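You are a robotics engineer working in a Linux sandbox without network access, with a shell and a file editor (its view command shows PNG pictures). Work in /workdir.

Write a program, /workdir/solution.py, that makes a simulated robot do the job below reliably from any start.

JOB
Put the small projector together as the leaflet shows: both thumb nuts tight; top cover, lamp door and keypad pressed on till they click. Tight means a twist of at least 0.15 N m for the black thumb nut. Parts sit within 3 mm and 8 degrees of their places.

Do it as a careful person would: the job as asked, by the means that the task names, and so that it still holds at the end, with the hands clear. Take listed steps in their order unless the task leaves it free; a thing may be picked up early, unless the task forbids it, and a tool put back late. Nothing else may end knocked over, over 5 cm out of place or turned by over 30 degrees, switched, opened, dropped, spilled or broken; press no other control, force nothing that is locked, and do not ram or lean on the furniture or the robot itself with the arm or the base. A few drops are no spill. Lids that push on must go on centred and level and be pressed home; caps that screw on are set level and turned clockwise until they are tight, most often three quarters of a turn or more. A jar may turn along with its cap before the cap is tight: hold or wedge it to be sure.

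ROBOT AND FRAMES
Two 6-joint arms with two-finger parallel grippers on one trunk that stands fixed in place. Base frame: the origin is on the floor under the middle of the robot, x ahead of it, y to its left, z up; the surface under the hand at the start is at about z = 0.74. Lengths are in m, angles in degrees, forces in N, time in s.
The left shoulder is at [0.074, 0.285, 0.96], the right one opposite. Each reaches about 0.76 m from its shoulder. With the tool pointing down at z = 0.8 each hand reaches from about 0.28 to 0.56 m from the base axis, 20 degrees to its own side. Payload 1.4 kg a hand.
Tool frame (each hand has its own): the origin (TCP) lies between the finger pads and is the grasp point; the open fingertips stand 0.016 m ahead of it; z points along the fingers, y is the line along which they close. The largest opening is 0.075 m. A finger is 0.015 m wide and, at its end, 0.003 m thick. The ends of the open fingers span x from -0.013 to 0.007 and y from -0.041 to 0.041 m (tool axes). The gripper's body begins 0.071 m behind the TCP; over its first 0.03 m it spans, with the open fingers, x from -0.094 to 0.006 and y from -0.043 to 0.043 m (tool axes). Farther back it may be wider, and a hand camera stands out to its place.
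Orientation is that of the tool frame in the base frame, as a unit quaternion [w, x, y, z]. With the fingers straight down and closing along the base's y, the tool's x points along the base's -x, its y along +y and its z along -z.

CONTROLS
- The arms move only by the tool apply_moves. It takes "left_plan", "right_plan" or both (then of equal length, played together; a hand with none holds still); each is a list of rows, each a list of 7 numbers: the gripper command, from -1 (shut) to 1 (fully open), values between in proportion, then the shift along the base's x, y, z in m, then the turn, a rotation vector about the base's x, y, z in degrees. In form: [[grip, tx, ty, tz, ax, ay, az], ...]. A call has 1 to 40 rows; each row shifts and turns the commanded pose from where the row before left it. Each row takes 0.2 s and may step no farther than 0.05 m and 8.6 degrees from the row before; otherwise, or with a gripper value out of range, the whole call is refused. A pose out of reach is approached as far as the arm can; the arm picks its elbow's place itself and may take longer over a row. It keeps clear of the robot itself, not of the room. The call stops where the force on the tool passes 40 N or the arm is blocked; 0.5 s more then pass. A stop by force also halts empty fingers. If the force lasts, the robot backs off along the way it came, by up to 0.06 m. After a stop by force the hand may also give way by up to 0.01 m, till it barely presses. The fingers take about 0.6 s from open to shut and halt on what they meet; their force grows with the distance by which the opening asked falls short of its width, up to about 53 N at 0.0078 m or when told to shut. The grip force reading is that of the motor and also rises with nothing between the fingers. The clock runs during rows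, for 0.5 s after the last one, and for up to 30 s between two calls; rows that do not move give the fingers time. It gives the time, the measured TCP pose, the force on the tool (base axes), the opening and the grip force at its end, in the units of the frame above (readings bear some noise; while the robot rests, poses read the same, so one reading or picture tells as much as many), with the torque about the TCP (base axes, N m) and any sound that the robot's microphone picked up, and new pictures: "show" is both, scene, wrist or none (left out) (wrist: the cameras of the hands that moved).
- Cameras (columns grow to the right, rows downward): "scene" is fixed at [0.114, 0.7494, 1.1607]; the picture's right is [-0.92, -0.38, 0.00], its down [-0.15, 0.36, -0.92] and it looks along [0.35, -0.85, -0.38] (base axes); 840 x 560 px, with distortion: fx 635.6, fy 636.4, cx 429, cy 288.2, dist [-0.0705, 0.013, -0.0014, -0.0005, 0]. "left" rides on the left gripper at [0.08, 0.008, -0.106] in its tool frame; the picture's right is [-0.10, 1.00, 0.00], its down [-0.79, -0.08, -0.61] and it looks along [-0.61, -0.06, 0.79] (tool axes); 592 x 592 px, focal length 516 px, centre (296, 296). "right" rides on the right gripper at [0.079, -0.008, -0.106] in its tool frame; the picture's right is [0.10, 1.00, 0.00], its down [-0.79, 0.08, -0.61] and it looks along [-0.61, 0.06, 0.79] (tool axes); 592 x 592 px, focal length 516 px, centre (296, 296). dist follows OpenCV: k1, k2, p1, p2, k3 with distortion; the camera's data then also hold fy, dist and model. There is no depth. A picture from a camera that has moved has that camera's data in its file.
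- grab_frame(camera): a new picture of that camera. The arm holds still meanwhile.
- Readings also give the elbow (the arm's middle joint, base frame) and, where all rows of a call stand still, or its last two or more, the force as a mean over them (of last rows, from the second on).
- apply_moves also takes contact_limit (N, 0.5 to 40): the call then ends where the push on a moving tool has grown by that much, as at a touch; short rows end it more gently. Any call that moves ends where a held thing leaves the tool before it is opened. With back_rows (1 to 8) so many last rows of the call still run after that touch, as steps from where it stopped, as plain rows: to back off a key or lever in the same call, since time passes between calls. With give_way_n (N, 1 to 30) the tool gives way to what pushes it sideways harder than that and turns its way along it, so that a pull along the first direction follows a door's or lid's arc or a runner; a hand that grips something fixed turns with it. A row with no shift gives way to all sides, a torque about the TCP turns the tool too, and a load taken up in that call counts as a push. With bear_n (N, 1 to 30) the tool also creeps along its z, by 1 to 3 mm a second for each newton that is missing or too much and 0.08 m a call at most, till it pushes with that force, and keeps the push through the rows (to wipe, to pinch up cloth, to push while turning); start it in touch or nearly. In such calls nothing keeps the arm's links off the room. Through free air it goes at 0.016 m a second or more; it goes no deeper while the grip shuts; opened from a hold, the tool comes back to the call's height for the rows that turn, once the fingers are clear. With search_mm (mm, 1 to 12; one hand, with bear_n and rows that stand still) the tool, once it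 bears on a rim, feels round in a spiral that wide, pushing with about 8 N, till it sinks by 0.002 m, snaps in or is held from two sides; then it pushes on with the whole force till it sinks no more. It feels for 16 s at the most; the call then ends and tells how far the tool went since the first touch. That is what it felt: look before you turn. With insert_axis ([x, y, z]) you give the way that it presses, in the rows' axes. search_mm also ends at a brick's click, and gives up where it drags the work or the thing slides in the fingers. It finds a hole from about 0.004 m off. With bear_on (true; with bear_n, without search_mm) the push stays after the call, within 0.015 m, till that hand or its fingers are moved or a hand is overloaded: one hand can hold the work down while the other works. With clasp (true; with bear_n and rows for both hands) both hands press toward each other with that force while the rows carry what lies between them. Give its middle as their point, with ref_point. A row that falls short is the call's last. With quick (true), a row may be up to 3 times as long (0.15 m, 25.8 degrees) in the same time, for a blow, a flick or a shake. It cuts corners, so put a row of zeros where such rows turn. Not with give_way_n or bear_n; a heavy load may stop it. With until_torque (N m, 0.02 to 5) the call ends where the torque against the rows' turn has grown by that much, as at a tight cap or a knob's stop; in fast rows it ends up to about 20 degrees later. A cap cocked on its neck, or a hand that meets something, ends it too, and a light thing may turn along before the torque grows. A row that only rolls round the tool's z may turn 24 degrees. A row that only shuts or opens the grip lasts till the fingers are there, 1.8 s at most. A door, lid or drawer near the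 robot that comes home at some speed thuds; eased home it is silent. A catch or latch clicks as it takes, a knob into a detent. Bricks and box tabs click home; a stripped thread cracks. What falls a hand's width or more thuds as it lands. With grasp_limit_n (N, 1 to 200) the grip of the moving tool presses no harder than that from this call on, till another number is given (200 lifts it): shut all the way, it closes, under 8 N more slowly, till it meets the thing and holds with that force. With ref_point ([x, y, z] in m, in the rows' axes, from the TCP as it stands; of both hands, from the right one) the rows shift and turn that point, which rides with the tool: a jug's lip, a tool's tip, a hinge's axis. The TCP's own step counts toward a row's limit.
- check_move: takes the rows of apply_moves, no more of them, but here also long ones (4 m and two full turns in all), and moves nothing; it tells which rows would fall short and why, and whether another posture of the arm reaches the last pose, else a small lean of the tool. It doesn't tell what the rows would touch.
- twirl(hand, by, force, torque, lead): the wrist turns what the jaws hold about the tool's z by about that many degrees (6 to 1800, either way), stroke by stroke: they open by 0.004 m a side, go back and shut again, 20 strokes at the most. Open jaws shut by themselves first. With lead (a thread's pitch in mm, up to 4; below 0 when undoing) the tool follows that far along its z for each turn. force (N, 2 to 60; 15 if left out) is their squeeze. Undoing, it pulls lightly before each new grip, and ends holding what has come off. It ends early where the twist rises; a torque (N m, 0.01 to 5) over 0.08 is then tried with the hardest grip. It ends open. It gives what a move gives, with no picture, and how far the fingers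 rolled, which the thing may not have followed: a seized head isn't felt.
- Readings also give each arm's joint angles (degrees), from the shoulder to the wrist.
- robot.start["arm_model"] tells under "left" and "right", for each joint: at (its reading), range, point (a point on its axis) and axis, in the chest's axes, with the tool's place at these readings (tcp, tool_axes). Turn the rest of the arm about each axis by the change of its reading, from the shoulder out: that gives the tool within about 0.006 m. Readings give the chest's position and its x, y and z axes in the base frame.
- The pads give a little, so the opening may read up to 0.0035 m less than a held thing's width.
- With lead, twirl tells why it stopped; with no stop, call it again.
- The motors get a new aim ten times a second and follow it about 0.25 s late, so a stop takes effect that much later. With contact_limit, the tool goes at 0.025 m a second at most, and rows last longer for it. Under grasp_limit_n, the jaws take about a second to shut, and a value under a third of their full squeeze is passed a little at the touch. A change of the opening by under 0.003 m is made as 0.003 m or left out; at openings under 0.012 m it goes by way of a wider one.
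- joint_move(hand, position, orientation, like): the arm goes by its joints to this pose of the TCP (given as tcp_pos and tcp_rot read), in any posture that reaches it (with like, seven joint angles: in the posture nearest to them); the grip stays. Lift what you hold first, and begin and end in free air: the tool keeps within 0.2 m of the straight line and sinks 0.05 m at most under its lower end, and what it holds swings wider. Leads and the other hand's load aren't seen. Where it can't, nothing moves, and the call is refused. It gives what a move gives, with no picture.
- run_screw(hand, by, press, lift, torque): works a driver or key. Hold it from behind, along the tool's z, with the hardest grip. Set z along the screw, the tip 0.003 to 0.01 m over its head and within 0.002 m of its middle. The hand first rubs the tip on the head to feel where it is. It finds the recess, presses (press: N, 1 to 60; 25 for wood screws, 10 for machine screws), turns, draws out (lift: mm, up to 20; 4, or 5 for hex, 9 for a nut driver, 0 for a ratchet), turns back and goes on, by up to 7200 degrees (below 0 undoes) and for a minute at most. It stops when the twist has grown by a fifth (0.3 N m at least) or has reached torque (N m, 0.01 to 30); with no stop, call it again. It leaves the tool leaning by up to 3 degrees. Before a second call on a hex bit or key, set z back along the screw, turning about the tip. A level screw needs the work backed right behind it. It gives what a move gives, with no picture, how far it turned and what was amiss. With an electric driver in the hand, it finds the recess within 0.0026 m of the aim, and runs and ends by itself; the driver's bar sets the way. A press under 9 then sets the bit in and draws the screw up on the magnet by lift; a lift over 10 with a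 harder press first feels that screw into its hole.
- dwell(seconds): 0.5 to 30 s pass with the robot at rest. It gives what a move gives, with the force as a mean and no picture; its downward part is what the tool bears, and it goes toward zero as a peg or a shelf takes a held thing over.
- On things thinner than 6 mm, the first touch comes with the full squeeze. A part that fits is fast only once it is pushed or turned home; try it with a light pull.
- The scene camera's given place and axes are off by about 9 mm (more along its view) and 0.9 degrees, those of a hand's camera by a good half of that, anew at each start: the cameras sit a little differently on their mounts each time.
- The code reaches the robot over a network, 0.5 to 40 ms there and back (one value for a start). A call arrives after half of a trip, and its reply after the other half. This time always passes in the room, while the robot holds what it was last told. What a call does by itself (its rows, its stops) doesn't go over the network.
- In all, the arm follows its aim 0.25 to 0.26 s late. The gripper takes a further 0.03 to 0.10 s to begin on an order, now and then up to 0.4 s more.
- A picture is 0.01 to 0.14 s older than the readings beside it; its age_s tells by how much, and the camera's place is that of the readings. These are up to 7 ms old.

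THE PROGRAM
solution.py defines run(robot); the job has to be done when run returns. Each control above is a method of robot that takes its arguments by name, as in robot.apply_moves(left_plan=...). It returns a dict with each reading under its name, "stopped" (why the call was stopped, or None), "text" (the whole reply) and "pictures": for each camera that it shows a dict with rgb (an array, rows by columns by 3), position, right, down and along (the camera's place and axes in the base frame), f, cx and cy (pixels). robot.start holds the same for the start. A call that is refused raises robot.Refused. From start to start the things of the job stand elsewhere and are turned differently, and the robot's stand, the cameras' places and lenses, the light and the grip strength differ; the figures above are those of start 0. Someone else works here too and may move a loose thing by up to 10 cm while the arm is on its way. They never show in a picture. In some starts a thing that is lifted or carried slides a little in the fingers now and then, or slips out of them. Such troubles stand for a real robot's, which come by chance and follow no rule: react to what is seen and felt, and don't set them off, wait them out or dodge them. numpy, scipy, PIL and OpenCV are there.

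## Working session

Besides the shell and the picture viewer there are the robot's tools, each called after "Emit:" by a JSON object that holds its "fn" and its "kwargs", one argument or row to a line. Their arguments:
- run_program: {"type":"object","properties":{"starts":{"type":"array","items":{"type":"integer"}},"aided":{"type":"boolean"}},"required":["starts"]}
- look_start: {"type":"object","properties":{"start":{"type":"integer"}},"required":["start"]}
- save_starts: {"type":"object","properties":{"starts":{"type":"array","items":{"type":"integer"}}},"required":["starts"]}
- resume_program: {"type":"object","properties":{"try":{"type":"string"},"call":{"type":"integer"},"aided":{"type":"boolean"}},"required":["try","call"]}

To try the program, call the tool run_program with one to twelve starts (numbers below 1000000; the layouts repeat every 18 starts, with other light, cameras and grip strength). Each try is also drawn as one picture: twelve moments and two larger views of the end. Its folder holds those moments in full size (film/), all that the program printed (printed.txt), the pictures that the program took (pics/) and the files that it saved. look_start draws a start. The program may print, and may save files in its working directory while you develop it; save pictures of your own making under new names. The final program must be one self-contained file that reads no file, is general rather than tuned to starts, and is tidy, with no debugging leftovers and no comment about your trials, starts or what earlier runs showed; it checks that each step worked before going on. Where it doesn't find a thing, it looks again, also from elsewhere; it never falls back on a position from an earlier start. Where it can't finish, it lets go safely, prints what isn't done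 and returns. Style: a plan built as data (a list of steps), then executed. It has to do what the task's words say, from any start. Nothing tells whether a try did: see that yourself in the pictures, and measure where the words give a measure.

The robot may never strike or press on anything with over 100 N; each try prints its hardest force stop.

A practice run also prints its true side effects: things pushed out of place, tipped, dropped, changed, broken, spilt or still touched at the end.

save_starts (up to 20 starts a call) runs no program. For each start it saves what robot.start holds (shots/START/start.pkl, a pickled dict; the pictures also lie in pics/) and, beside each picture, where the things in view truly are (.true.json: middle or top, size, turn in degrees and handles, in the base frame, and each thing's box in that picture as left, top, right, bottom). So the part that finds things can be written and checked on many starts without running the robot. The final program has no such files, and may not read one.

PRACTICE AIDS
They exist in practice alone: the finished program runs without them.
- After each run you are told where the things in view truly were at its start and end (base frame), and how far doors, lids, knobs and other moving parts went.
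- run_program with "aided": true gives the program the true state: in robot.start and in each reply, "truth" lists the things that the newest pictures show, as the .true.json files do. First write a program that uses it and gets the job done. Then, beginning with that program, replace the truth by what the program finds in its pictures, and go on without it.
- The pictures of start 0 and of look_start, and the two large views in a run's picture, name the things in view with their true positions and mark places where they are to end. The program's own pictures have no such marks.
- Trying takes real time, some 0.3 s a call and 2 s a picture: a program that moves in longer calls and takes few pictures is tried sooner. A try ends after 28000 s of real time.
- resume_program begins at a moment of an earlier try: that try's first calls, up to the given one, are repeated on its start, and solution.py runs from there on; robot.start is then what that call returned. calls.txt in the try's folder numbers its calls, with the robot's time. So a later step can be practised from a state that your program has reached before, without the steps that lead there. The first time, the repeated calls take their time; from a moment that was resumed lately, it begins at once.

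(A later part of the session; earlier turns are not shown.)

```bash
cd /workdir; cat src/i_scout.py; cat src/e_map.py
```

```text
# ---------------------------------------------------------------- looking

IN_HAND = np.array([0.6, 0.3, 0.6, 0.4, 0.8, 0.4])
TUMBLED = np.array([12, 12, 12, 20, 20, 15])


def overlap(*pair):
    """Whether two things would take up the same room."""
    small, large = sorted(pair, key=lambda thing: length(thing.kind.size))
    points = carry(inv(large.T) @ small.T, small.kind.middle + (box_points(small.shape, 0.01) - small.kind.middle) * 0.7)
    inside = np.all((points > large.shape.low - (0, 0, 0.02)) & (points < large.shape.high), 1)
    return inside.any() and (large.sort != "holder" or small.sort in LARGE)


def first_guess(kind):
    """Spreads of the pose of a thing that has just been found; a small one may stand on the holder."""
    return (40, 40, 0.2, 0.2, 0.2, 12) if kind in LARGE else (40, 40, 5, 3.5, 3.5, 12)


class Scout:
    """The robot at its bench: what it knows of it, and how it finds out more."""

    def __init__(self, robot):
        start = robot.start
        self.world = Map({hand: inv(tool_pose(start, hand)) @ camera_pose(start["pictures"][hand]) for hand in SIDES})
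        self.arms = {hand: Arm(robot, hand, self.world) for hand in SIDES}
        self.bench = Bench(scene_view(start["pictures"]["scene"]))
        self.robot, self.working, self.lookouts = robot, None, {}

    def park(self, arm):
        arm.travel(pose((0.3, 0.55 * arm.side, 0.96), tool_turn(40 * arm.side)), 0.93)

    def use(self, arm):
        """Gives the room over the bench to one arm."""
        if self.working not in (None, arm):
            self.park(self.working)
        self.working = arm

    def in_sight(self, arm):
        return sorted(self.world.in_sight(self.view), key=lambda thing: (thing is not arm.held, -length(thing.kind.size)))

    def see(self, arm, *wanted):
        """Takes a picture and learns from all that it shows; tells whether the wanted things are in it.

        Where something is amiss it looks a second time, and then forgets the things that have gone."""
        world = self.world
        for _ in range(2):
            self.view, seen, gone = view, _, _ = arm.look(), set(), []
            for thing in self.in_sight(arm):
                if thing is arm.held:
                    world.loosen(thing, IN_HAND)
                fit = world.observe(view, thing, thing in wanted)
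                if fit.good:
                    seen.add(thing)
                elif world.has_gone(view, thing, fit):
                    gone.append(thing)
            if seen.issuperset(wanted) and not gone:
                break
            arm.rest()
        for thing in gone:
            thing.forget()
        return seen.issuperset(wanted)

    def confirm(self, arm, confirmed):
        """Adds to a set the things that the last picture shows just where they are taken to be."""
        world, view = self.world, self.view
        for thing in self.in_sight(arm):
            if thing not in confirmed and thing.known and world.is_sharp(view, thing):
                fit = world.match(view, thing)
                if fit.count >= 30 and fit.surprise < 35 and fit.share >= (0.72 if thing.merit else 0.5) and fit.worst > 0.3:
                    world.learn(view, thing, fit)
                    confirmed.add(thing)
                elif world.has_gone(view, thing, fit):
                    thing.forget()

    def try_out(self, model, T, others):
        """Fits a supposed thing to the last picture; returns it with its merit, which is zero for a poor fit."""
        thing = self.world.trial(model, self.world.resting(model.sort, T), first_guess(model.sort))
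        fit = self.world.match(self.view, thing, T, others=scene_of(others))
        if fit.count >= 40 and fit.share > 0.68 and fit.surprise < 25:
            agreed, without, shown = resemblance(self.view, thing.shape, fit.T, scene_of(others))
            free = stands_free(self.view, thing.shape, fit.T, scene_of(t for t in others if t.sort != "holder"))
            merit = fit.share * agreed * fit.count ** 0.2 * min(1.0, free / 0.75)
            merit *= 1.4 if any(gap_between(fit.T, slot)[0] < 0.004 for slot in self.slots_for(model.sort)) else 1.0
            merit *= 0.85 if fit.T[2, :3] @ thing.doubted_up > 0.9 else 1.0
            thing.merit = merit * (merit > 1.05 and agreed > without + 0.1 and shown > (0.35 if thing.sort in LARGE else 0.6))
        thing.local = fit.T
        return thing

    def slots_for(self, kind):
        """The poses at which the holder, whichever way round it stands, would have a part of this kind."""
        holder = self.world["holder"]
        if kind not in SLOTS or holder not in self.world.in_sight(self.view):
            return []
        return [holder.T @ flat(0, way * SLOTS[kind] / 1000, FLOOR / 1000) for way in BOTH]

    def candidates(self, finder, model):
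        """Poses at which the last picture may show a thing."""
        lying = LYING.get(model.sort, ()) if model.sort in SLIM or model.last is not None else ()
        count = len(stances(model.sort)) if model.fallen else 1 + len(lying)
        return [T for stance in range(count) for _, T in finder.sightings(model.sort, model.looks, stance)] + self.slots_for(model.sort)

    def rummage(self, thing):
        """Searches the last picture for a part that has come to rest in or on other things, and enters it into the map."""
        world, view, seat = self.world, self.view, SEATS[thing.name]
        scene, poses = scene_of(world.in_sight(view)), []
        if world[seat.host] in world.in_sight(view):
            poses += [raised(world[seat.host].T @ seat.S, height) for height in (0, seat.depth, seat.entry)]
        if thing.searches > 1 and thing.sort not in LARGE:
            finder, relief = Finder(view, view.hidden, view.cover(scene, 20), as_expected(view, scene), BENCH + 0.025), Relief(scene)
            poses += [P for T in self.candidates(finder, thing) for P in perches(view, thing.sort, T, relief)]

        def fitted(T):
            fit = world.match(view, world.trial(thing, T, TUMBLED), T, others=scene)
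            agreed, without, shown = resemblance(view, thing.shape, fit.T, scene) if fit.count >= 40 else (0, 0, 0)
            return fit.share * agreed * fit.count ** 0.2 * (fit.share > 0.4 and agreed > without + 0.1 and shown > 0.35), fit.T

        found = [(0.0, None)] + [fitted(T) for T in poses]
        for keep in (6, 3):
            found += [fitted(T) for merit, T in sorted(found, key=lambda item: -item[0])[:keep] if merit]
        merit, T = max(found, key=lambda item: item[0])
        if merit > 1.0:
            world.put(thing, T, TUMBLED)
            world.learn(view, thing, world.match(view, thing, T))
            thing.merit, thing.grounded = merit, True

    def adopt(self, found, confirmed):
        """Enters a find into the map, as a known thing or in place of weaker claims; returns a set of what it is."""
        world, view = self.world, self.view
        twins = [t for t in world.loose() if t.sort == found.sort]
        turns = (found.T, found.T @ HALF_TURN) if found.sort in TWO_FACED else copies(found.sort, found.T)
        for thing in (t for t in twins if t.known and t not in confirmed):
            fit = world.match(view, thing, min(turns, key=lambda T: gap_between(T, thing.T)[1]))
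            if fit.surprise < 35 and fit.share > 0.6:
                break
        else:
            rivals = [t for t in world.loose() if t.known and overlap(found, t)]
            thing = min(twins, key=lambda t: (t not in rivals, t.merit), default=None)
            if thing is None or any(t.merit * (1.5 if t in confirmed else 1) >= found.merit for t in rivals + [thing]):
                return set()
            for other in rivals + [thing]:
                other.forget()
            world.put(thing, world.resting(found.sort, found.T), first_guess(found.sort))
            thing.grounded = found.sort in LARGE
            fit = world.match(view, thing, found.T)
        world.learn(view, thing, fit)
        thing.merit = max(thing.merit, found.merit)
        return {thing}

    def scan(self, arm):
        """Takes a picture and enters into the map whatever it shows; returns the things that it is taken to show."""
        world, confirmed = self.world, set()
        self.view = view = arm.look()
        self.confirm(arm, confirmed)
        settled = {t for t in world.known(*confirmed)
                   if t.parent is not None or t.sightings > 1 and t.merit > 1.5 and world.is_sharp(view, t)}
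        models = {t.sort: t for t in world.loose() if t not in settled and not (t in confirmed and t.merit > 1.5)}
        sure = confirmed | settled.intersection(world.in_sight(view))
        hidden = view.hidden | view.cover(scene_of(t for t in sure if t.sort != "holder"), 2)
        pixels = np.indices(view.size[::-1])[::-1].reshape(2, -1).T
        on_bench = self.bench.possible[self.bench.cells(view.on_level(pixels, BENCH + 0.02))] > 0
        finder = Finder(view, hidden, on_bench.reshape(hidden.shape), view.bare)
        for large in (True, False):
            before = view.camera
            found = [self.try_out(model, T, sure) for model in models.values()
                     if (model.sort in LARGE) == large for T in self.candidates(finder, model)]
            for thing in sorted((thing for thing in found if thing.merit), key=lambda thing: -thing.merit):
                thing = self.try_out(thing, view.camera @ inv(before) @ thing.T, sure)
                if thing.merit:
                    sure = {t for t in sure | self.adopt(thing, sure | settled) if t.known}
        confirmed |= sure - settled
        self.confirm(arm, confirmed)
        for thing in self.missing():
            if not thing.known and thing.last is not None and thing.name in SEATS:
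                self.rummage(thing)
        return [thing for thing in confirmed | sure if thing.known]

    def missing(self):
        return [thing for thing in self.world.loose() if not thing.certain]

    def search(self, interest, done):
        """Looks wherever there is most of interest, till the gain that is left says it is done; returns the views."""
        bench, views = self.bench, []
        interest = (interest * bench.possible)[bench.COARSE].ravel()
        costs = {arm: spots.costs.copy() for arm, spots in self.lookouts.items() if arm.held is None or arm.held.sort not in LARGE}
        for _ in range(32):
            puzzling = [thing for thing in self.missing() if thing.known]
            options = [(*self.lookouts[arm].best(arm.T, interest, puzzling, costs[arm]), arm) for arm in costs]
            index, gain, arm = max(options, key=lambda option: option[1] * (1.0 if option[2] is self.working else 0.45))
            if done(gain):
                break
            self.use(arm)
            arm.travel(self.lookouts[arm].poses[index], 0.92)
            costs[arm][index] += 10
            shown = scene_of(thing for thing in self.scan(arm) if thing.certain and thing.sort != "holder")
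            odd = bench.as_shown(self.view, self.view.hidden | (self.view.bare > 0.5) | self.view.cover(shown, 10))[0]
            odd = cv2.dilate(cv2.morphologyEx(odd, cv2.MORPH_OPEN, disc(1)), disc(5))[bench.COARSE].ravel()
            interest = interest * (1 - np.where(odd, 0.6, 0.95) * self.lookouts[arm].shown_from(arm.T))
            views.append(self.view.without_colours())
        self.ground_all()
        return views

    def ground_all(self):
        for thing in self.world.known():
            if not thing.grounded and self.world["holder"].known:
                self.world.ground(thing)
                thing.grounded = True

    def chart(self, views):
        """Notes where these views show the bare bench, and where the leaflet stands."""
        scene = scene_of(self.world.known())
        for view in views:
            view.camera = view.eye.camera(view.read)
            self.bench.note(view, scene)
        self.bench.votes += self.bench.covered(scene)
        self.world.put(self.world["leaflet"], self.bench.leaflet_pose(scene), np.zeros(6))

    def survey(self):
        """Gets to know the hands, the bench and all that is on it."""
        for arm in self.arms.values():
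            self.park(arm)
        for arm in self.arms.values():
            self.lookouts[arm] = Lookouts(arm, arm.find_fingers(), self.bench.places)
        self.chart(self.search(self.bench.promise, lambda gain: gain < 12 and not self.missing()))
        return True

    def find(self, wanted):
        """Looks for a thing and for any other that has gone: first about where they were, and then all over the bench."""
        for _ in range(8):
            due = [thing for thing in self.missing() if thing.searches < (3 if thing is wanted and not thing.known else 1)]
            if not due:
                break
            thing = min(due, key=lambda thing: thing is wanted)
            thing.searches += 1
            if thing.searches > 1:
                self.bench.possible = cv2.dilate(self.bench.possible, np.ones((1, 51), np.uint8))
            if thing.sort == "case":
                thing.looks = Shape(self.world.whole(thing))
            if thing.fallen and thing.searches == 1:
                self.scan(self.working)
            near = np.zeros(self.bench.SIZE) if thing.last is None else np.sum((self.bench.points - thing.last[:2]) ** 2, -1)
            self.search(np.exp(-near / 0.09 ** 2) + 0.02, lambda gain: thing.certain)
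        if not wanted.known:
            raise Impossible(f"the {wanted.kind.title} is nowhere to be seen")

    def check_spot(self, thing, T):
        """Looks to make sure that the bench is bare where a thing is to stand."""
        spot = self.bench.covered([(thing.shape, T)])
        if not self.bench.is_free(spot, self.search(spot, lambda gain: gain < 2), scene_of(self.world.known())):
            raise Trouble(f"something is in the way of the {thing.kind.title}")


# ------------------------------- where things are, and how the arms are misread

TWO_FACED = ("fan", "cover", "case")
LARGE = ("case", "cover", "holder")
HALF_TURN = flat(0, 0, 0, 180)
NUDGED = np.array([5, 5, 0, 0, 0, 6])
SLID = np.array([5, 0.5, 5, 2, 9, 2])


def lever(T, point):
    """Turns a twist about a pose's origin into the same twist about another point."""
    x, y, z = np.radians(point - T[:3, 3]) * 1000
    M = np.eye(6)
    M[:3, 3:] = [[0, z, -y], [-z, 0, x], [y, -x, 0]]
    return M


def axes_of(T):
    return np.kron(np.eye(2), T[:3, :3])


def scene_of(things):
    return [(thing.shape, thing.T) for thing in things]


class Thing:
    """One thing of the job. It stands on the bench, or rides with a hand or another thing."""

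    def __init__(self, name, kind, slot):
        self.name, self.kind, self.slot, self.shape = name, KINDS[kind], slot, KINDS[kind].shape
        self.sort, self.parent, self.local, self.last, self.fitted = kind, None, None, None, False
        self.merit, self.facing, self.grounded, self.fast, self.fallen = 0.0, 0.0, True, False, False
        self.looks, self.hops, self.searches, self.sightings, self.doubted_up = self.shape, 0, 0, 0, np.zeros(3)

    @property
    def T(self):
        if self.local is None:
            raise Lost(self)
        return self.local if self.parent is None else self.parent.T @ self.local

    @property
    def known(self):
        return self.local is not None and (not isinstance(self.parent, Thing) or self.parent.known)

    @property
    def certain(self):
        """Whether it is known, and also which way round it stands."""
        return self.known and (self.sort not in TWO_FACED or self.facing > 0.25)

    @property
    def middle(self):
        return carry(self.T, self.kind.middle)

    def forget(self):
        if self.known:
            self.last, self.searches, self.sightings = self.middle, 0, 0
        self.parent, self.local, self.fitted, self.fast, self.merit, self.facing = None, None, False, False, 0.0, 0.0

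    def rides_with(self, other):
        return self.parent is other or isinstance(self.parent, Thing) and self.parent.rides_with(other)

    def slopes(self, size):
        """How the pose follows the map's numbers."""
        H = np.zeros((6, size))
        if self.parent is not None:
            H = lever(self.parent.T, self.T[:3, 3]) @ self.parent.slopes(size)
        H[:, self.slot] = np.eye(6) if self.parent is None else axes_of(self.parent.T)
        return H

    def correct(self, by):
        self.local = twisted(self.local, by)


class Calibration:
    """Takes an arm's readings to the true poses of its camera and its fingers.

    The numbers are: six joint offsets, the wrist's sag, the shoulder's shift and tilt, the twist of
    the camera's mount, and a further twist that holds only near the present pose."""

    SPREADS = np.r_[2, 2, 2, 3.5, 2, 2, 1.0, 6, 6, 6, 0.4, 0.4, 5, 5, 5, 0.4, 0.4, 0.4, 0.9, 0.9, 0.9, 0.15, 0.15, 0.15]

    def __init__(self, side, mount, slot):
        self.side, self.mount, self.slot = side, mount, slot
        self.numbers = np.zeros(len(self.SPREADS))
        self.fingers = inv(mount)
        self.read = self.viewed = self.cached = None

    def camera(self, read, numbers=None):
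        x = self.numbers if numbers is None else numbers
        q = joints_of(self.side, read)
        true = q + x[:6]
        true[3] += x[6] * np.hypot(read[0, 2], read[1, 2])
        root = pose(shoulder(self.side))
        base = twisted(root, np.r_[x[7:12], 0]) @ inv(root)
        mount = self.mount @ twisted(np.eye(4), x[12:18] + x[18:])
        return base @ tool_of(self.side, true) @ inv(tool_of(self.side, q)) @ read @ mount

    def reading_for(self, T):
        """The pose that the arm reads when its fingers truly are at T."""
        read = T
        for _ in range(3):
            read = read @ inv(self.camera(read) @ self.fingers) @ T
            read = pose(read[:3, 3], turn(turn_of(read)))
        return read

    @property
    def overreach(self):
        """How much farther ahead than it reads the arm is taken to stand."""
        return max(0.0, self.numbers[7] / 1000)

    def set_reading(self, read):
        self.read, self.cached = read, None
        self.T = self.camera(read) @ self.fingers

    def slopes(self, size):
        if self.cached is None:
            steps = np.eye(len(self.numbers)) * 0.01
            moved = [self.camera(self.read, self.numbers + step) @ self.fingers for step in steps]
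            self.cached = np.array([twist(T, self.T) for T in moved]).T / 0.01
        H = np.zeros((6, size))
        H[:, self.slot] = self.cached
        return H

    def correct(self, by):
        self.numbers = self.numbers + by
        self.T = self.camera(self.read) @ self.fingers


class Map:
    """A Kalman filter over the poses of all things and the calibrations of both arms."""

    def __init__(self, mounts):
        count = len(Calibration.SPREADS)
        self.eyes = {hand: Calibration(SIDES[hand], mount, slice(k * count, (k + 1) * count))
                     for k, (hand, mount) in enumerate(mounts.items())}
        names = [(name, name) for name in KINDS if name not in ("spacer", "nut")]
        names += [(f"{kind} {k}", kind) for kind in ("spacer", "nut") for k in (1, 2)]
        self.things = {name: Thing(name, kind, slice(2 * count + 6 * k, 2 * count + 6 * k + 6))
                       for k, (name, kind) in enumerate(names)}
        self.P = np.diag(np.r_[Calibration.SPREADS, Calibration.SPREADS, np.ones(6 * len(names) + 6)] ** 2)

    def __getitem__(self, name):
        return self.things[name]

    def known(self, *without):
        return [t for t in self.things.values() if t.known and t not in without]

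    def loose(self):
        """The things that stand on the bench by themselves, or have yet to be found there."""
        return [t for t in self.things.values() if t.parent is None and t.sort != "leaflet"]

    def put(self, thing, T, spreads, parent=None):
        """Sets a thing's pose anew, with spreads along and about its parent's axes."""
        thing.parent, thing.local = parent, T if parent is None else inv(parent.T) @ T
        self.P[thing.slot], self.P[:, thing.slot] = 0, 0
        self.loosen(thing, np.maximum(spreads, 0.1))

    def trial(self, model, T, spreads):
        """A thing that is only supposed, and looks like the model, to be tried against a picture."""
        thing = Thing(model.name, model.sort, slice(len(self.P) - 6, len(self.P)))
        thing.shape, thing.looks, thing.doubted_up = model.looks, model.looks, model.doubted_up
        self.put(thing, T, spreads)
        return thing

    def whole(self, thing):
        """The solids of a thing and of all that rides on it."""
        riders = [t for t in self.things.values() if t.parent is thing]
        return thing.shape.solids + [solid.moved(t.local) for t in riders for solid in self.whole(t)]

    def put_turned(self, thing, T):
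        """Gives a thing another of the poses in which it looks the same."""
        thing.local = thing.local @ inv(thing.T) @ T

    def loosen(self, thing, spreads):
        self.P[thing.slot, thing.slot] += np.diag(np.asarray(spreads, float) ** 2)

    def attend(self, view):
        """Makes a view the present one of its camera; what held only near the last one fades."""
        eye = view.eye
        eye.set_reading(view.read)
        if eye.viewed is not None:
            distance, angle = gap_between(eye.viewed, view.read)
            kept = 0.9 * np.exp(-distance / 0.1 - angle / 40)
            part = np.arange(eye.slot.stop - 6, eye.slot.stop)
            self.P[part] *= kept
            self.P[:, part] *= kept
            self.P[part, part] += (1 - kept ** 2) * Calibration.SPREADS[-6:] ** 2
            eye.correct(np.r_[np.zeros(len(eye.numbers) - 6), (kept - 1) * eye.numbers[-6:]])
        stretch = length(posture_of(eye.side, eye.T)[1:3]) - 0.503
        self.flex(eye, 400 * eye.overreach * np.clip(stretch / 0.015, 0, 1))
        eye.viewed = view.read
        self.aim(view)

    def aim(self, view):
        view.camera = view.eye.T @ inv(view.eye.fingers)
        view.fingers = [(view.mask, view.eye.T)]

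    def in_sight(self, view):
        """The things that may show in a view."""
        shown = []
        for thing in self.known():
            x, y, z = carry(inv(view.camera), thing.middle)
            if max(abs(x), abs(y)) < 0.6 * z + 0.6 * length(thing.kind.size):
                shown.append(thing)
        return shown

    def others(self, view, thing):
        return scene_of(other for other in self.in_sight(view) if other is not thing)

    def doubt(self, view, thing):
        """Slopes and covariance of a thing's pose as the view's camera would see it."""
        size = len(self.P)
        H = thing.slopes(size) - lever(view.eye.T, thing.T[:3, 3]) @ view.eye.slopes(size)
        return H, H @ self.P @ H.T + np.eye(6) * 0.03 ** 2

    def reach(self, view, thing, S):
        """How many pixels from where it is expected a thing with this covariance may show."""
        distance = max(0.1, length(thing.middle - view.camera[:3, 3]))
        spread = np.sqrt(np.diag(S)[:3].max()) / 1000 + np.radians(np.sqrt(np.diag(S)[3:].max())) * length(thing.kind.size) / 3
        return int(np.clip(3 * spread / distance * view.f, 7, 70))

    def is_sharp(self, view, thing):
        """Whether it is known to within a few pixels where a thing shows."""
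        return self.reach(view, thing, self.doubt(view, thing)[1]) < 24

    def match(self, view, thing, start=None, slack=None, others=None):
        """Fits a thing to the picture, as far from where it is expected as the doubt allows."""
        H, S = self.doubt(view, thing)
        if slack is not None:
            S = S + (H[:, thing.slot] * np.square(slack)) @ H[:, thing.slot].T
        reach = self.reach(view, thing, S) if start is None else 14
        others = self.others(view, thing) if others is None else others
        fit = fit_pose(view, thing.shape, thing.T if start is None else start, np.linalg.inv(S), others, reach, thing.T)
        if reach > 20:
            fit = fit_pose(view, thing.shape, fit.T, np.linalg.inv(S), others, 10, thing.T)
        change = twist(fit.T, thing.T)
        fit.surprise, fit.doubt = float(change @ np.linalg.solve(S, change)), S
        return fit

    def learn(self, view, thing, fit):
        """Takes a fit into the map."""
        H, S = self.doubt(view, thing)
        pull = (fit.information + np.linalg.inv(fit.doubt)) @ twist(fit.T, thing.T)
        gain = self.P @ H.T @ np.linalg.inv(np.eye(6) + fit.information @ S)
        change = gain @ pull
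        self.P -= gain @ fit.information @ H @ self.P
        self.P = (self.P + self.P.T) / 2
        self.correct(change)
        self.aim(view)
        thing.sightings += 1
        if thing.sort in TWO_FACED and thing.parent is None and thing.facing < 1.5:
            others = scene_of(t for t in self.in_sight(view) if t is not thing and not t.rides_with(thing))
            thing.facing += preference(view, thing.looks, thing.T, thing.T @ HALF_TURN, others)
            if thing.facing < 0:
                self.put_turned(thing, thing.T @ HALF_TURN)
                thing.facing *= -1

    def measure(self, H, off, noise):
        """Learns that what the slopes H tell of, and what now is off by so much, is zero but for some noise."""
        gain = self.P @ H.T @ np.linalg.inv(H @ self.P @ H.T + np.diag(np.square(noise)))
        self.P -= gain @ H @ self.P
        self.correct(-gain @ off)

    def resting(self, kind, T):
        """The pose near T in which a thing rests flat on the bench, or on the holder."""
        rest, holder = at_rest(kind, T), self["holder"]
        on_holder = holder.known and np.all(np.abs(carry(inv(holder.T), rest[:3, 3]))[:2] < holder.shape.high[:2])
        return raised(rest, FLOOR / 1000 * (on_holder and kind not in LARGE))

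    def ground(self, thing):
        """Learns that a thing rests flat on the bench or on the holder, unless it stands across the holder's edge."""
        holder, corners, level = self["holder"], carry(thing.T, thing.shape.corners), BENCH
        if thing is not holder:
            feet = carry(inv(holder.T), corners[corners[:, 2] < corners[:, 2].min() + 0.0085])
            beyond = (np.abs(feet[:, :2]) - holder.shape.high[:2]).max(1)
            if beyond.min() < 0.002 and beyond.max() > -0.002:
                return
            level += FLOOR / 1000 * (beyond.max() < 0)
        axis = thing.T[:3, :3] @ stance_of(thing.sort, thing.T)[2, :3]
        lean = np.degrees(np.cross((0, 0, 1), axis))
        foot = thing.T[2, 3] + ((corners - thing.T[:3, 3]) @ axis).min() * (lean_of(thing.T) > 45)
        self.measure(thing.slopes(len(self.P))[2:5], np.r_[(foot - level) * 1000, lean[:2]], (0.25, 0.2, 0.2))

    def correct(self, change):
        for item in [*self.eyes.values(), *self.known()]:
            item.correct(change[item.slot])

    def touches(self, thing, host, S, within):
        """Learns that a thing is as high as the pose S on its host, if it was taken to be within so many mm of that."""
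        H = thing.slopes(len(self.P)) - lever(host.T, thing.T[:3, 3]) @ host.slopes(len(self.P))
        off = twist(thing.T, host.T @ S)
        if abs(off[2]) < within:
            self.measure(H[2:3], off[2:3], [0.4])

    def flex(self, eye, spread):
        """Allows for the give of an arm that bears on something or is at full stretch."""
        part = np.arange(eye.slot.stop - 6, eye.slot.stop - 3)
        self.P[part, part] += spread ** 2

    def locate(self, view, thing, slack=None, start=None):
        """Fits a thing where it should be, or within some slack of that, and notes whether the fit is good."""
        fit = self.match(view, thing, start, slack)
        due = (0.5 if slack is None else 0.6) - 0.08 * (thing.parent is not None)
        fit.good = fit.count >= 25 and fit.surprise < 35 and fit.share >= due - 0.15 and fit.worst > 0.38 * (thing.sort in LARGE)
        if fit.good and fit.share < due:
            fit.good = resemblance(view, thing.shape, fit.T, self.others(view, thing))[0] > 0.5
        return fit

    def observe(self, view, thing, wanted):
        """Learns from a thing if it is there, or has only been nudged, or has turned in the fingers; returns the fit."""
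        fit, wider = self.locate(view, thing), []
        if thing.parent is view.eye and not (fit.good and fit.worst > 0.45):
            slack, pivot = SLID, view.eye.T @ flat(0, 0, 0.008)
            starts = [None] + [pivot @ pose((0, 0, 0), ry(angle)) @ inv(pivot) @ thing.T for angle in (-12, -8, -4, 4, 8, 12)]
            wider = [self.locate(view, thing, slack, start) for start in starts]
        elif not fit.good and (wanted or self.has_gone(view, thing, fit)):
            slack = NUDGED
            wider = [self.locate(view, thing, slack)]
        best = max(wider, key=lambda other: other.good * other.share, default=fit)
        if best.good and best.share > (fit.share + 0.1) * fit.good:
            self.loosen(thing, slack)
            fit = best
        if fit.good:
            self.learn(view, thing, fit)
        return fit

    def has_gone(self, view, thing, fit):
        """Whether a picture shows bare bench where a loose thing should stand."""
        ahead = carry(inv(view.camera) @ thing.T, thing.shape.corners)[:, 2].min() > 0
        if thing.parent is not None or thing.sort == "leaflet" or fit.count < 60 or fit.share > 0.45 or not ahead:
            return False
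        place = view.cover([(thing.shape, thing.T)]) & ~view.hidden & ~view.cover(self.others(view, thing), 3)
        return np.sum(view.bare[place] > 0.5) > 100 + place.sum() * (0.2 if thing.sort in LARGE else 0.5)
```

```bash
cd /workdir; cat src/h_plan.py
```

```text
# ------------------------------------------------- choosing grips and routes

# x, y and the height of the fingertips on the part, direction of closing, width (mm), and a cost
GRIPS = {
    "wheel": [(0, 0, 30, 0, 44, 0), (0, 0, 30, 90, 8, 0.8)],
    "optics": [(0, y, 20, 0, 56, cost) for y, cost in ((-6, 0), (4, 0.5), (15, 2), (-16, 1))] + [(0, 9.3, 35.5, 90, 24, 1.5)],
    "fan": [(0, 0, 34, 0, 50, 0), (0, 0, 34, 90, 15, 0.8), (-17, 0, 34, 90, 15, 2)],
    "lamp": [(0, 0, 36.5, 0, 8, 0.2), (0, 0, 21, 90, 46, 0), (0, 0, 21, 0, 46, 0.3),
             (0, -16, 24, 0, 46, 2), (16, 0, 24, 90, 46, 2)],
    "ballast": [(0, 0, 22, 0, 56, 0), (0, 0, 20, 90, 12, 0.5)],
    "blower": [(x, 0, 6.5, 90, 46, (x / 12) ** 2) for x in (-9, 0, 9, 16)],
    "mains": [(0, 0, 9, 90, 26, 0), (0, 0, 16.5, 0, 27.4, 5), (0, -9, 14, 0, 21.6, 3)],
    "filter": [(0, 0, 27, 0, 50, 0), (0, 0, 28, 90, 10, 0.8)],
    "speaker": [(0, 0, 17, 0, 36, 0), (0, 0, 17, 90, 12, 0.8)],
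    "spacer": [(0, 0, 14, 0, 12, 0)],
    "video": [(0, 0, 6, 90, 23.4, 0), (0, 0, 6, 0, 24, 0.5)],
    "nut": [(0, 0, 10, 0, 22.4, 0)],
    "keypad": [(0, 0, 6.8, 90, 31, 0), (0, 0, 6.8, 0, 49, 0.3)],
    "door": [(0, 0, 10.2, 90, 6.8, 0), (0, 0, 10.2, 0, 30.4, 0.5)],
    "cover": [(30, 61.5, 33, 90, 27, 0), (-46, -66.5, 33, 90, 17, 0.5), (-88.5, -34, 33, 0, 33, 1), (78.5, 35, 33, 0, 53, 1)],
    "case": [(x, s * 73.5, 13, 90, 3, abs(x) / 80) for x in (-75, -40, -10, 20, 75) for s in BOTH if (x, s) != (20, -1)]
            + [(s * 103.5, y, 13, 0, 3, 1) for y in (-50, 6) for s in BOTH],
}
PEGS = {"mains": [(27, 11, 11, angle, 13.4, 3) for angle in range(30, 200, 15)]}
TILTS = (-20, -10, 0, 10, 18, 25, 32, 38, 44, 50, 56, 62)
FINGERTIP = np.array([0.0, 0.0, 0.016])
FINGER_END = np.mgrid[-5:8:2, 0:1, 2:17:2].reshape(3, -1).T / 1000
TIGHT_ROOM = 0.0025
HOP = 3.0
YAWS = np.arange(0, 360, 15)


class Grip:
    """The tool's pose in a part's frame, the width between the fingers, a cost, and how the hand stands before it shuts."""

    def __init__(self, G, width, cost=0.0, approach=None):
        self.G, self.width, self.cost, self.approach = G, width, cost, approach or self

    def opening(self, room):
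        return float(np.clip(self.width + 2 * room, 0.0125, FULL_OPENING))

    def clearance(self, relief, T):
        return relief.clearance(carry(T @ self.G, gripper_points(self.opening(TIGHT_ROOM))))

    def roomiest(self, relief, T):
        """The opening that leaves the fingers most room between the part and whatever stands behind them."""
        openings = np.array([self.opening(room) for room in (0.0018, TIGHT_ROOM, 0.0035, 0.0045, 0.0065)])
        spare = np.array([relief.clearance(carry(T @ self.G, gripper_points(opening))) for opening in openings])
        return float(openings[spare == spare.max()].mean() if spare.any() else openings[1])

    def bite(self, relief, opening):
        """The share of a finger's end that would be inside the part if the fingers were only so far apart."""
        pads = [carry(self.G, FINGER_END + (0, side * opening / 2, 0)) for side in BOTH]
        return min(np.mean(pad[:, 2] < relief.layers[0][relief.cells(pad)]) for pad in pads)


def upright_grip(spot, yaw, tilt, width, cost):
    R = tool_turn(yaw, tilt)
    tip = np.asarray(spot, float) + (0, 0, 6 * abs(np.sin(np.radians(tilt))))
    tip[:2] += rz(yaw)[:2, 0] * 5 * np.sin(np.radians(tilt))
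    return Grip(pose(tip / 1000 - R @ FINGERTIP, R), width / 1000, cost)


def grip_ways(kind, table=GRIPS):
    """Spot, yaw, width and cost of the grips on an upright part, but for those that its symmetry repeats."""
    ways = (90, -90) if KINDS[kind].symmetry == 1 else (90,)
    return [(np.array([x, y, z], float), angle + way, width, cost) for x, y, z, angle, width, cost in table.get(kind, ()) for way in ways]


@functools.cache
def own_relief(kind):
    return Relief([(KINDS[kind].shape, np.eye(4))], ground=0.0)


@functools.cache
def grips_of(kind):
    grips = [upright_grip(spot, yaw, tilt, width, cost) for spot, yaw, width, cost in grip_ways(kind) for tilt in TILTS]
    return [grip for grip in grips if grip.clearance(own_relief(kind), np.eye(4))]


def askew(kind, grip, angle):
    """The grip with a hand that comes at the part from an angle; None if that would not take hold."""
    own, pivot = own_relief(kind), flat(*carry(grip.G, FINGERTIP * 0.6))
    G = pivot @ flat(0, 0, 0, angle) @ inv(pivot) @ grip.G
    wider = (Grip(G, width) for width in np.arange(grip.width, 0.069, 0.002))
    approach = next((way for way in wider if way.clearance(own, np.eye(4)) > 1), grip)
    if approach.width > grip.width + 0.001 and approach.bite(own, grip.width * 0.8) > 0.2:
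        return Grip(grip.G, grip.width, grip.cost + 1 + abs(angle) / 10, approach)


@functools.cache
def far_grips(kind):
    """Grips for a long reach or a tight spot: high on the part and, where it has flat sides, short and askew."""
    own, grips, flat_sides = own_relief(kind), [], KINDS[kind].symmetry != ROUND and kind not in LARGE
    ways = [(*way, flat_sides) for way in grip_ways(kind)] + [(*way, False) for way in grip_ways(kind, PEGS)]
    for (spot, yaw, width, cost, sided), tilt in itertools.product(ways, (0, 15, 28, 37, *range(44, 69, 2))):
        for short in range(0, 1 + 15 * sided, 5):
            higher = (upright_grip(spot - rz(yaw)[:, 0] * short + (0, 0, lift), yaw, tilt, width, cost + 0.5 + short / 7 + lift / 4)
                      for lift in range(13))
            grip = next((grip for grip in higher if grip.clearance(own, np.eye(4)) > 1), None)
            if grip and grip.bite(own, grip.width - 0.003) > 0.28:
                grips += [grip] + [askew(kind, grip, angle) for angle in (-27, -20, -10, 10, 20, 27) if sided]
    return [grip for grip in grips if grip]


def lying_grips(kind, rest):
    """Grips on a part that is not upright; with those that come steeply from its top it can be stood up."""
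    up, corners, grips = rest[2, :3], KINDS[kind].shape.solids[0].corners, []
    across = np.cross(up, (0, 0, 1)) / length(up[:2]) if length(up[:2]) > 0.01 else np.array([1.0, 0, 0])
    top, middle = np.cross(across, up), corners.mean(0)
    ways = [(across, top, tilt) for tilt in (-40, -20, 0, 20, 34, 40, 45, 50, 56)] + [(top, across, tilt) for tilt in (-40, -20, 0, 20, 40)]
    if is_upturned(rest):
        ways = [(*axes, tilt) for axes in ((across, top), (top, across)) for tilt in (-56, -50, -44, -20, 0, 20, 44, 50, 56)]
    for closing, behind, tilt in ways:
        z = -np.cos(np.radians(tilt)) * up - np.sin(np.radians(tilt)) * behind
        tip = middle + (0, 0, 0.2 * np.ptp(corners[:, 2]) * (behind[2] > 0.5 and tilt > 30))
        height = max(carry(rest, middle)[2] - 0.005, 0.0017) + 0.007 * abs(z @ behind)
        tip += up * (height - carry(rest, tip)[2])
        for way in BOTH:
            R = np.c_[np.cross(way * closing, z), way * closing, z]
            grips.append(Grip(pose(tip - R @ FINGERTIP, R), float(np.ptp(corners @ closing))))
    return [grip for grip in grips if grip.width < 0.068]


def is_upturned(T):
    return lean_of(T) > 135


def on_edge(kind, grip):
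    """The pose, as near to upright as the hand allows, in which a part held so stands on an edge; None if it would fall back."""
    corners, bare = KINDS[kind].shape.corners, Relief([], 0.0)
    for angle in range(0, 96 if KINDS[kind].size[0] < 0.06 else 76, 3):
        for R in (turn(grip.G[:3, 1] * angle * way) for way in BOTH):
            edge = corners[(corners @ R[2]).argmin()]
            T = pose(edge * (1, 1, 0) - R @ edge, R)
            if grip.clearance(bare, raised(T, -0.003 * (angle > 0))) and abs(tilt_of(T @ grip.G)) < 66:
                return T
    return None


def copies(kind, T):
    """The poses in which a part looks as it does at T."""
    count = KINDS[kind].symmetry
    return np.array([T @ flat(0, 0, 0, 360 * k / count) for k in range(count)])


def strain(arm, T):
    """Costs for how awkward true tool poses are for the arm; infinite where they are out of reach."""
    x = arm.eye.numbers
    read = T @ inv(arm.eye.mount @ twisted(np.eye(4), x[12:18]) @ arm.eye.fingers)
    true = posture_of(arm.side, read)
    read[..., :3, 3] -= x[7:10] / 1000
    posture = posture_of(arm.side, read)
    spares = [LONGEST - np.hypot(way[1], np.maximum(-way[2], way[2] + 0.05)) for way in (posture, true)]
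    spare = np.minimum(*spares)
    q = np.moveaxis(joints_at(arm.side, posture), 0, -1) - x[:6]
    room = np.minimum(q - JOINT_LOW, JOINT_HIGH - q).min(-1)
    rear = np.minimum(T[..., 0, :3] @ CAMERA_SPOT, T[..., 0, :3] @ MOTOR_SPOT) + T[..., 0, 3]
    cost = (2 * np.maximum(0, 1 - spare / 0.04) ** 2 + np.maximum(0, 4 - spare / 0.0027) + np.maximum(0, 1 - room / 15)
            + np.maximum(0, 0.26 - posture[1]) / 0.05 + (np.maximum(0, np.abs(posture[4]) - 20) / 25) ** 2)
    return np.where((spares[0] > 0) & (spare > -0.005) & (room > 3) & (rear > 0.228) & (posture[1] > 0.16), cost, np.inf)


def tilt_of(T):
    """How far tool poses are tilted toward their camera's side."""
    return -np.degrees(np.arcsin(np.clip(T[..., 2, 0], -1, 1)))


def bench_cost(arm, T):
    return strain(arm, T) + (tilt_of(T) / 55) ** 2


def seat_cost(arm, kind, T):
    """Costs for tool poses that put a part into its place; a nut needs an upright hand that can turn."""
    cost = strain(arm, T) + ((tilt_of(T) + 3) / (13 if kind == "cover" else 17)) ** 2
    if kind != "nut":
        return cost
    stroke = np.max([strain(arm, T @ flat(0, 0, 0, angle)) for angle in (-50, 50)], 0)
    return np.where(np.abs(tilt_of(T)) < 2.5, cost + stroke, np.inf)


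def swing_of(arm, T):
    """The angles between which the hand can roll about its own axis from a pose."""
    angles = np.arange(-240, 241, 5)
    blocked = strain(arm, T @ np.array([flat(0, 0, 0, angle) for angle in angles])) > 3.5
    return angles[blocked & (angles <= 0)].max(initial=-240) + 15, angles[blocked & (angles >= 0)].min(initial=240) - 15


def cheapest(bounds, extra, most=400):
    """The index at which bounds plus a costly extra is least, and that sum."""
    best, least = None, np.inf
    order = np.argsort(bounds, axis=None)[:most]
    for index in zip(*np.unravel_index(order, bounds.shape)):
        if bounds[index] >= least:
            break
        value = bounds[index] + extra(*index)
        if value < least:
            best, least = index, value
    return best, least


def spots_for(kind, room, bench, rest=np.eye(4), step=0.024):
    """Poses on the bench in a stance, by places and yaws, and how far each keeps from what is in the way."""
    every = round(step / bench.CELL)
    places = bench.points[::every, ::every][room[::every, ::every] > 0.004]
    places = places[np.min([np.hypot(*(places - shoulder(side)[:2]).T) for side in SIDES.values()], 0) < 0.62]
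    poses = np.array([[flat(0, 0, BENCH, yaw) for yaw in YAWS]] * len(places)).reshape(-1, len(YAWS), 4, 4)
    poses[..., :2, 3] = places[:, None]
    foot = np.unique(carry(rest, box_points(KINDS[kind].shape, 0.012))[:, :2].round(5), axis=0)
    turned = np.array([foot @ rz(yaw)[:2, :2].T for yaw in YAWS])
    return poses @ rest, np.array([room[bench.cells(turned + place)].min(1) for place in places]).reshape(-1, len(YAWS))


def grip_options(job, kind, T, relief, far=False, shunned=()):
    """The cost, the arm, the grip and the part's pose as that grip sees it, for each way to take a part at T."""
    lying, options = lean_of(T) > 45, []
    starts = T[None] if lying else copies(kind, T)
    grips = lying_grips(kind, stance_of(kind, T)) if lying else far_grips(kind) if far else grips_of(kind)
    for arm, grip in itertools.product(job.arms.values(), grips):
        tools = starts @ grip.approach.G
        repeats = sum((np.abs(tools - tool).max((1, 2)) < 0.1) * 2.5 for tool in shunned)
        index, cost = cheapest(bench_cost(arm, tools) + grip.cost + repeats,
                               lambda k: SQUEEZE_COST[grip.approach.clearance(relief, starts[k])])
        if index:
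            options.append((cost, arm, grip, starts[index]))
    return sorted(options, key=lambda option: option[0])


def grip_cost(job, kind, T, relief, far=False):
    return min((option[0] for option in grip_options(job, kind, T, relief, far)), default=np.inf)


class Route:
    """The ways of a thing to its goals: straight, or by way of free spots where it is gripped anew."""

    def __init__(self, job, thing, goals, final, reserved=()):
        """With reserved, a scene that is yet to come about, the thing is only to be moved out of its way."""
        self.job, self.thing, self.goals, self.final = job, thing, goals, final
        scene = scene_of(t for t in job.world.known(thing) if not t.rides_with(thing))
        self.scene, self.relief, self.spots_only = scene + list(reserved), Relief(scene), bool(reserved)
        self.around_goal, self.later = (Relief(reserved), Relief(self.scene)) if reserved else (self.relief, self.relief)
        self.hands = [(arm, grip) for arm in job.arms.values() for grip in grips_of(thing.sort)]
        self.lying, self.rest = lean_of(thing.T) > 45, stance_of(thing.sort, thing.T)
        self.spots = self.beds = None

    def to_goal(self, arm, grip):
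        """The best goal for a thing held so, and its cost."""
        index, cost = cheapest(self.final(arm, self.goals @ grip.G),
                               lambda k: SQUEEZE_COST[grip.clearance(self.around_goal, self.goals[k])], 40)
        return index and self.goals[index], cost

    def free_spots(self, rest):
        """Poses on the bench in a stance, and costs for how crowded they are."""
        bench, topple = self.job.bench, 0.025 * (self.thing.sort in SLIM)
        poses, margins = spots_for(self.thing.sort, np.minimum(bench.room(self.scene), bench.room() - topple), bench, rest)
        roomy = margins.max(1) > 0.016
        return poses[roomy], np.where(margins > 0.016, 1.5 * np.maximum(0, 1 - margins / 0.05) ** 2, np.inf)[roomy]

    def study_spots(self):
        """For each free spot, the cost of going on from there with each hand and grip."""
        self.spots, crowding = self.free_spots(np.eye(4))
        count = self.thing.kind.symmetry
        costs = np.stack([bench_cost(arm, self.spots @ grip.G) for arm, grip in self.hands], -1)
        gripping = np.array([grip.cost for _, grip in self.hands])
        ahead = np.array([self.to_goal(*hand)[1] for hand in self.hands])
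        for _ in range(2):
            self.onward = (costs + gripping + ahead).reshape(len(costs), count, len(YAWS) // count, len(self.hands))
            remaining = np.tile(self.onward.min((1, 3)), count) + crowding + HOP
            ahead = np.minimum(ahead, (costs + remaining[..., None]).min((0, 1), initial=np.inf))
        self.remaining = remaining + 1.5 * self.thing.hops

    def to_stand(self, arm, grip):
        """The best free spot on which to stand a thing held so, and the cost of the whole way from there."""
        stand = on_edge(self.thing.sort, grip) if is_upturned(self.rest) else np.eye(4)
        if stand is None:
            return None, np.inf
        if self.spots is None:
            self.study_spots()
        poses, hand = self.spots @ stand, Grip(grip.G, FULL_OPENING) if is_upturned(self.rest) else grip

        def squeezes(place, yaw):
            onward = self.onward[place, :, yaw % self.onward.shape[2]]
            turned = self.spots[place, yaw % self.onward.shape[2]::self.onward.shape[2]]
            cost = SQUEEZE_COST[hand.clearance(self.relief, poses[place, yaw])]
            if np.isfinite(cost):
                cost += cheapest(onward, lambda k, m: SQUEEZE_COST[self.hands[m][1].clearance(self.later, turned[k])], 12)[1]
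            return cost - onward.min()

        index, cost = cheapest(bench_cost(arm, poses @ grip.G) + self.remaining, squeezes, 80)
        return index and poses[index], cost + lean_of(stand) / 10

    def study_beds(self):
        """For each free spot, the cost of standing the thing up with each hand and grip after it has been laid there."""
        self.beds, crowding = self.free_spots(self.rest)
        hands = [(arm, grip, self.to_stand(arm, grip)[1]) for arm in self.job.arms.values()
                 for grip in lying_grips(self.thing.sort, self.rest) if grip.G[2, 2] < -0.5 or is_upturned(self.rest)]
        self.risers = [grip for _, grip, _ in hands]
        self.rising = np.stack([bench_cost(arm, self.beds @ grip.G) + cost + crowding + HOP for arm, grip, cost in hands], -1)
        self.rising[..., [not grip.clearance(Relief([]), raised(self.rest, BENCH)) for grip in self.risers]] = np.inf

    def to_bed(self, arm, grip):
        """The best free spot on which to lay a lying thing held so, and the cost of the whole way from there."""
        if self.beds is None:
            self.study_beds()

        def squeezes(*index):
            again = cheapest(self.rising[index], lambda k: SQUEEZE_COST[self.risers[k].clearance(self.relief, self.beds[index])], 6)[1]
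            return SQUEEZE_COST[grip.clearance(self.relief, self.beds[index])] + again - self.rising[index].min()

        index, cost = cheapest(bench_cost(arm, self.beds @ grip.G) + self.rising.min(-1), squeezes, 100)
        return index and self.beds[index], cost

    def to_spot(self, arm, grip):
        spot, cost = self.to_stand(arm, grip)
        return self.to_bed(arm, grip) if spot is None and self.lying else (spot, cost)

    def destination(self, arm, grip):
        """Where a thing held so should go next, whether that is a goal, and the cost."""
        goal, straight = (None, np.inf) if self.spots_only else self.to_goal(arm, grip)
        spot, roundabout = (None, np.inf) if straight < HOP + 1 else self.to_spot(arm, grip)
        return (goal, True, straight) if straight <= roundabout else (spot, False, roundabout)

    def first_grip(self, shunned=()):
        """The arm and grip with which to take the thing, its pose as that grip sees it, and the cost."""
        best = None, None, None, np.inf
        for far in (False, True):
            options = grip_options(self.job, self.thing.sort, self.thing.T, self.relief, far, shunned)
            for spots, (cost, arm, grip, start) in itertools.product((True,) if self.spots_only else (False, True), options):
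                if cost + HOP * spots < best[3]:
                    total = cost + (self.to_spot if spots else self.to_goal)(arm, grip)[1]
                    best = (arm, grip, start, total) if total < best[3] else best
            if best[3] < 8 or self.lying:
                break
        return best


def hooks(job, thing, shift, relief):
    """Costs, arms and poses in a thing's frame with which the shut fingertips can draw it by a shift."""
    own, hand = Relief([(thing.shape, thing.T)], BENCH + 0.003), gripper_points(0.0)
    ahead, aside = -shift / length(shift), np.cross(shift, (0, 0, 1)) / length(shift)
    tips = [thing.middle + (ahead * a + aside * b) / 1000 for a in range(-9, 46, 3) for b in range(-15, 16, 5)]
    ways = ([(tilt, 0, yaw) for tilt in (0, 25) for yaw in (-60, -25, 0, 25, 60)]
            + [(tilt, roll, 0) for tilt in (40, 50, 56, 60, 63, 66) for roll in (-90, 0, 90)])

    def resting(T):
        ends = carry(T, hand[hand[:, 2] > -0.03])
        return raised(T, np.max(own.layers[0][own.cells(ends)] - ends[:, 2]))

    for arm, (tilt, roll, yaw) in itertools.product(job.arms.values(), ways):
        out = thing.middle - shoulder(arm.side)
        R = tool_turn(np.degrees(np.arctan2(out[1], out[0])) + yaw, tilt) @ rz(roll)
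        tools = np.array([resting(pose(tip - R @ FINGERTIP, R)) for tip in tips])
        drawn = flat(*shift) @ tools
        for T, end, tip, cost in zip(tools, drawn, tips, np.maximum(bench_cost(arm, tools), bench_cost(arm, drawn))):
            hook = (resting(shifted(T, -0.012 * ahead)) - T)[2, 3] if np.isfinite(cost) else 0
            if hook > 0.0008 and all(relief.clearance(carry(P, hand)) for P in (T, end)):
                yield cost + 0.02 / min(hook, 0.008) + 60 * length(tip - thing.middle), arm, inv(thing.T) @ T


def best_rake(job, thing):
    """The arm, its pose in a thing's frame, and the shift by which to draw the thing out of a crowd or into reach; or None."""
    scene = scene_of(t for t in job.world.known(thing) if not t.rides_with(thing))
    relief, room, foot = Relief(scene), job.bench.room(scene), carry(thing.T, box_points(thing.shape, 0.012))

    def drawback(shift):
        margin = min(room[job.bench.cells(foot + shift * share)].min() for share in (0.5, 1))
        far = min(length((thing.middle + shift - shoulder(side))[:2]) for side in SIDES.values())
        return np.inf if margin < 0.004 else (0.02 / min(margin, 0.02) + max(0.0, far - 0.6) / 0.004
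                                              + min(20, grip_cost(job, thing.sort, shifted(thing.T, shift), relief)))

    shifts = [(drawback(shift), shift) for shift in (rz(angle)[:, 0] * far for angle in YAWS for far in (0.02, 0.035))]
    for cost, shift in sorted(shifts, key=lambda option: option[0])[:12]:
        best = min(hooks(job, thing, shift, relief), key=lambda option: option[0], default=None) if np.isfinite(cost) else None
        if best:
            return *best[1:], shift
    return None


def neighbour_of(job, thing):
    """The loose part that stands nearest to a thing, if it is near enough to keep the hands from it."""
    gap = lambda other: length(other.middle - thing.middle) - length(other.kind.size) / 2
    parts = [t for t in job.world.known(thing) if t.parent is None and t.name in SEATS and t.sort not in LARGE]
    return min((t for t in parts if gap(t) < 0.1), key=gap, default=None)


def seated_scene(T, before):
    """The case at T with all that goes into it before the named part."""
    names = list(SEATS)[:list(SEATS).index(before)]
    return [(KINDS["case"].shape, T)] + [(KINDS[name.split()[0]].shape, T @ SEATS[name].in_case) for name in names]


def work_costs(job, places):
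    """For poses of the case, the summed cost of fitting all parts that are still loose."""
    total = np.zeros(len(places))
    loose = [job.world[name] for name in SEATS if not job.world[name].fitted]
    for thing in sorted(loose, key=lambda thing: thing.sort != "nut"):
        relief, alive = Relief(seated_scene(np.eye(4), thing.name), ground=0.0), np.isfinite(total)
        seats = copies(thing.sort, SEATS[thing.name].in_case)[::3 if thing.kind.symmetry == ROUND else 1]
        least = np.full(alive.sum(), np.inf)
        for grip in grips_of(thing.sort):
            if not -15 < tilt_of(grip.G) < (1 if thing.sort == "nut" else 35):
                continue
            at_hand = thing.known and lean_of(thing.T) < 45
            fetch = {arm: min(HOP + 1.5, bench_cost(arm, copies(thing.sort, thing.T) @ grip.G).min() if at_hand else np.inf)
                     for arm in job.arms.values()}
            for seat in seats:
                squeeze = SQUEEZE_COST[grip.clearance(relief, seat)] + grip.cost
                for arm in fetch if np.isfinite(squeeze) else ():
                    least = np.minimum(least, seat_cost(arm, thing.sort, places[alive] @ (seat @ grip.G)) + squeeze + fetch[arm])
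        total[alive] += np.minimum(least, 25)
        total[total > total.min() + 60] = np.inf
    return total


def in_the_way(thing, places, margin=0.02):
    """Whether a thing stands where the case would at each of these poses."""
    rim = np.unique(box_points(thing.shape, 0.03)[:, :2], axis=0)
    rim = carry(thing.T, np.c_[rim, np.full(len(rim), thing.kind.middle[2])])
    local = (rim[:, :2] - places[..., None, :2, 3]) @ places[..., :2, :2]
    return np.any(np.all(np.abs(local) < KINDS["case"].size[:2] / 2 + margin, -1), -1)


def hemmed_in(job, thing, T):
    """Whether the case at T, with all that goes into it first, would keep the hands from a part that they can take now."""
    if thing.hops > 1 or length(thing.middle - T[:3, 3]) > 0.3:
        return False
    others, gone = job.world.known(thing), ["case", *itertools.takewhile(lambda name: name != thing.name, SEATS)]
    scenes = seated_scene(T, thing.name) + scene_of(t for t in others if t.name not in gone), scene_of(others)
    costs = (min(grip_cost(job, thing.sort, thing.T, relief, far) for far in (False, True)) for relief in map(Relief, scenes))
    return grip_cost(job, thing.sort, thing.T, Relief(scenes[0])) > 6 and next(costs) > next(costs) + 4


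def best_case_place(job):
    """Where the case should stand for the work: its present pose, if moving it is not worth the trouble."""
    world, case = job.world, job.world["case"]
    others = [t for t in world.known(case) if t.parent is not case]
    fixed = [t for t in others if t.sort in ("holder", "cover", "leaflet")]
    places, margins = spots_for("case", job.bench.room(scene_of(fixed)), job.bench, step=0.02)
    places, margins = places[margins > 0.018], margins[margins > 0.018]
    moving = np.min([bench_cost(arm, case.T @ grip.G) + bench_cost(arm, places @ grip.G) + grip.cost
                     for arm in job.arms.values() for grip in grips_of("case")
                     if np.isfinite(strain(arm, case.T @ grip.G))] + [np.full(len(places), np.inf)], 0)
    moving += HOP * (1 + case.hops) + np.maximum(0, 1 - margins / 0.04) * 2
    moving += sum(in_the_way(thing, places) * (HOP + 1) for thing in others if thing not in fixed)
    places, moving = places[np.isfinite(moving)], moving[np.isfinite(moving)]
    if case.parent is None:
        places, moving = np.concatenate([case.T[None], places]), np.r_[0, moving]
    return places[np.argmin(moving + work_costs(job, places))]


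class Lookouts:
    """Tool poses high over the bench, their costs, and how well each shows each place on the bench."""

    def __init__(self, arm, view, places):
        poses = np.array([pose((x, y, z), tool_turn(np.degrees(np.arctan2(y - 0.3 * arm.side, x - 0.06)) + by, tilt))
                          for x in np.arange(0.28, 0.64, 0.07) for y in np.arange(-0.15, 0.56, 0.07) * arm.side
                          for z in (0.92, 1.0) for by in range(-90, 91, 30) for tilt in (-20, -5, 10, 25)])
        costs = strain(arm, poses)
        self.poses, self.costs, self.places = poses[costs < 2.5], costs[costs < 2.5], places
        self.view, self.to_camera = view.without_colours(), inv(arm.eye.fingers)
        self.blind = cv2.dilate(np.pad(view.hidden, 1, constant_values=1).astype(np.uint8), disc(30))[1:-1, 1:-1]
        self.shown = np.array([self.shown_from(T) for T in self.poses], np.float32)

    def shown_from(self, T):
        camera = T @ self.to_camera
        column, row = np.clip(self.view.pixels(carry(inv(camera), self.places)), 0, np.array(self.view.size) - 1).astype(int).T
        sight = self.places - camera[:3, 3]
        distance = np.linalg.norm(sight, axis=1)
        return ((1 - self.blind[row, column]) * np.clip((0.65 - distance) / 0.2, 0, 1)
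                * np.clip((-sight[:, 2] / distance - 0.42) / 0.25, 0, 1))

    def best(self, T, interest, puzzling, costs):
        """The index of the lookout that shows the most for the way to it from T, and that gain.

        Puzzling things, of which it is not known which way they face, should be seen from that side."""
        gains = self.shown @ interest
        for thing in puzzling:
            sight = thing.middle - (self.poses @ self.to_camera)[:, :3, 3]
            side = np.abs(sight @ thing.T[:3, 1]) / np.linalg.norm(sight, axis=1)
            gains += 40 * side ** 2 * self.shown[:, np.linalg.norm(self.places - thing.middle, axis=1).argmin()]
        way = np.linalg.norm(self.poses[:, :3, 3] - T[:3, 3], axis=1) + 0.2 * np.linalg.norm(self.poses[:, :3, 0] - T[:3, 0], axis=1)
        gains /= 1 + 0.1 * costs + 0.5 * way
        return gains.argmax(), gains.max()
```

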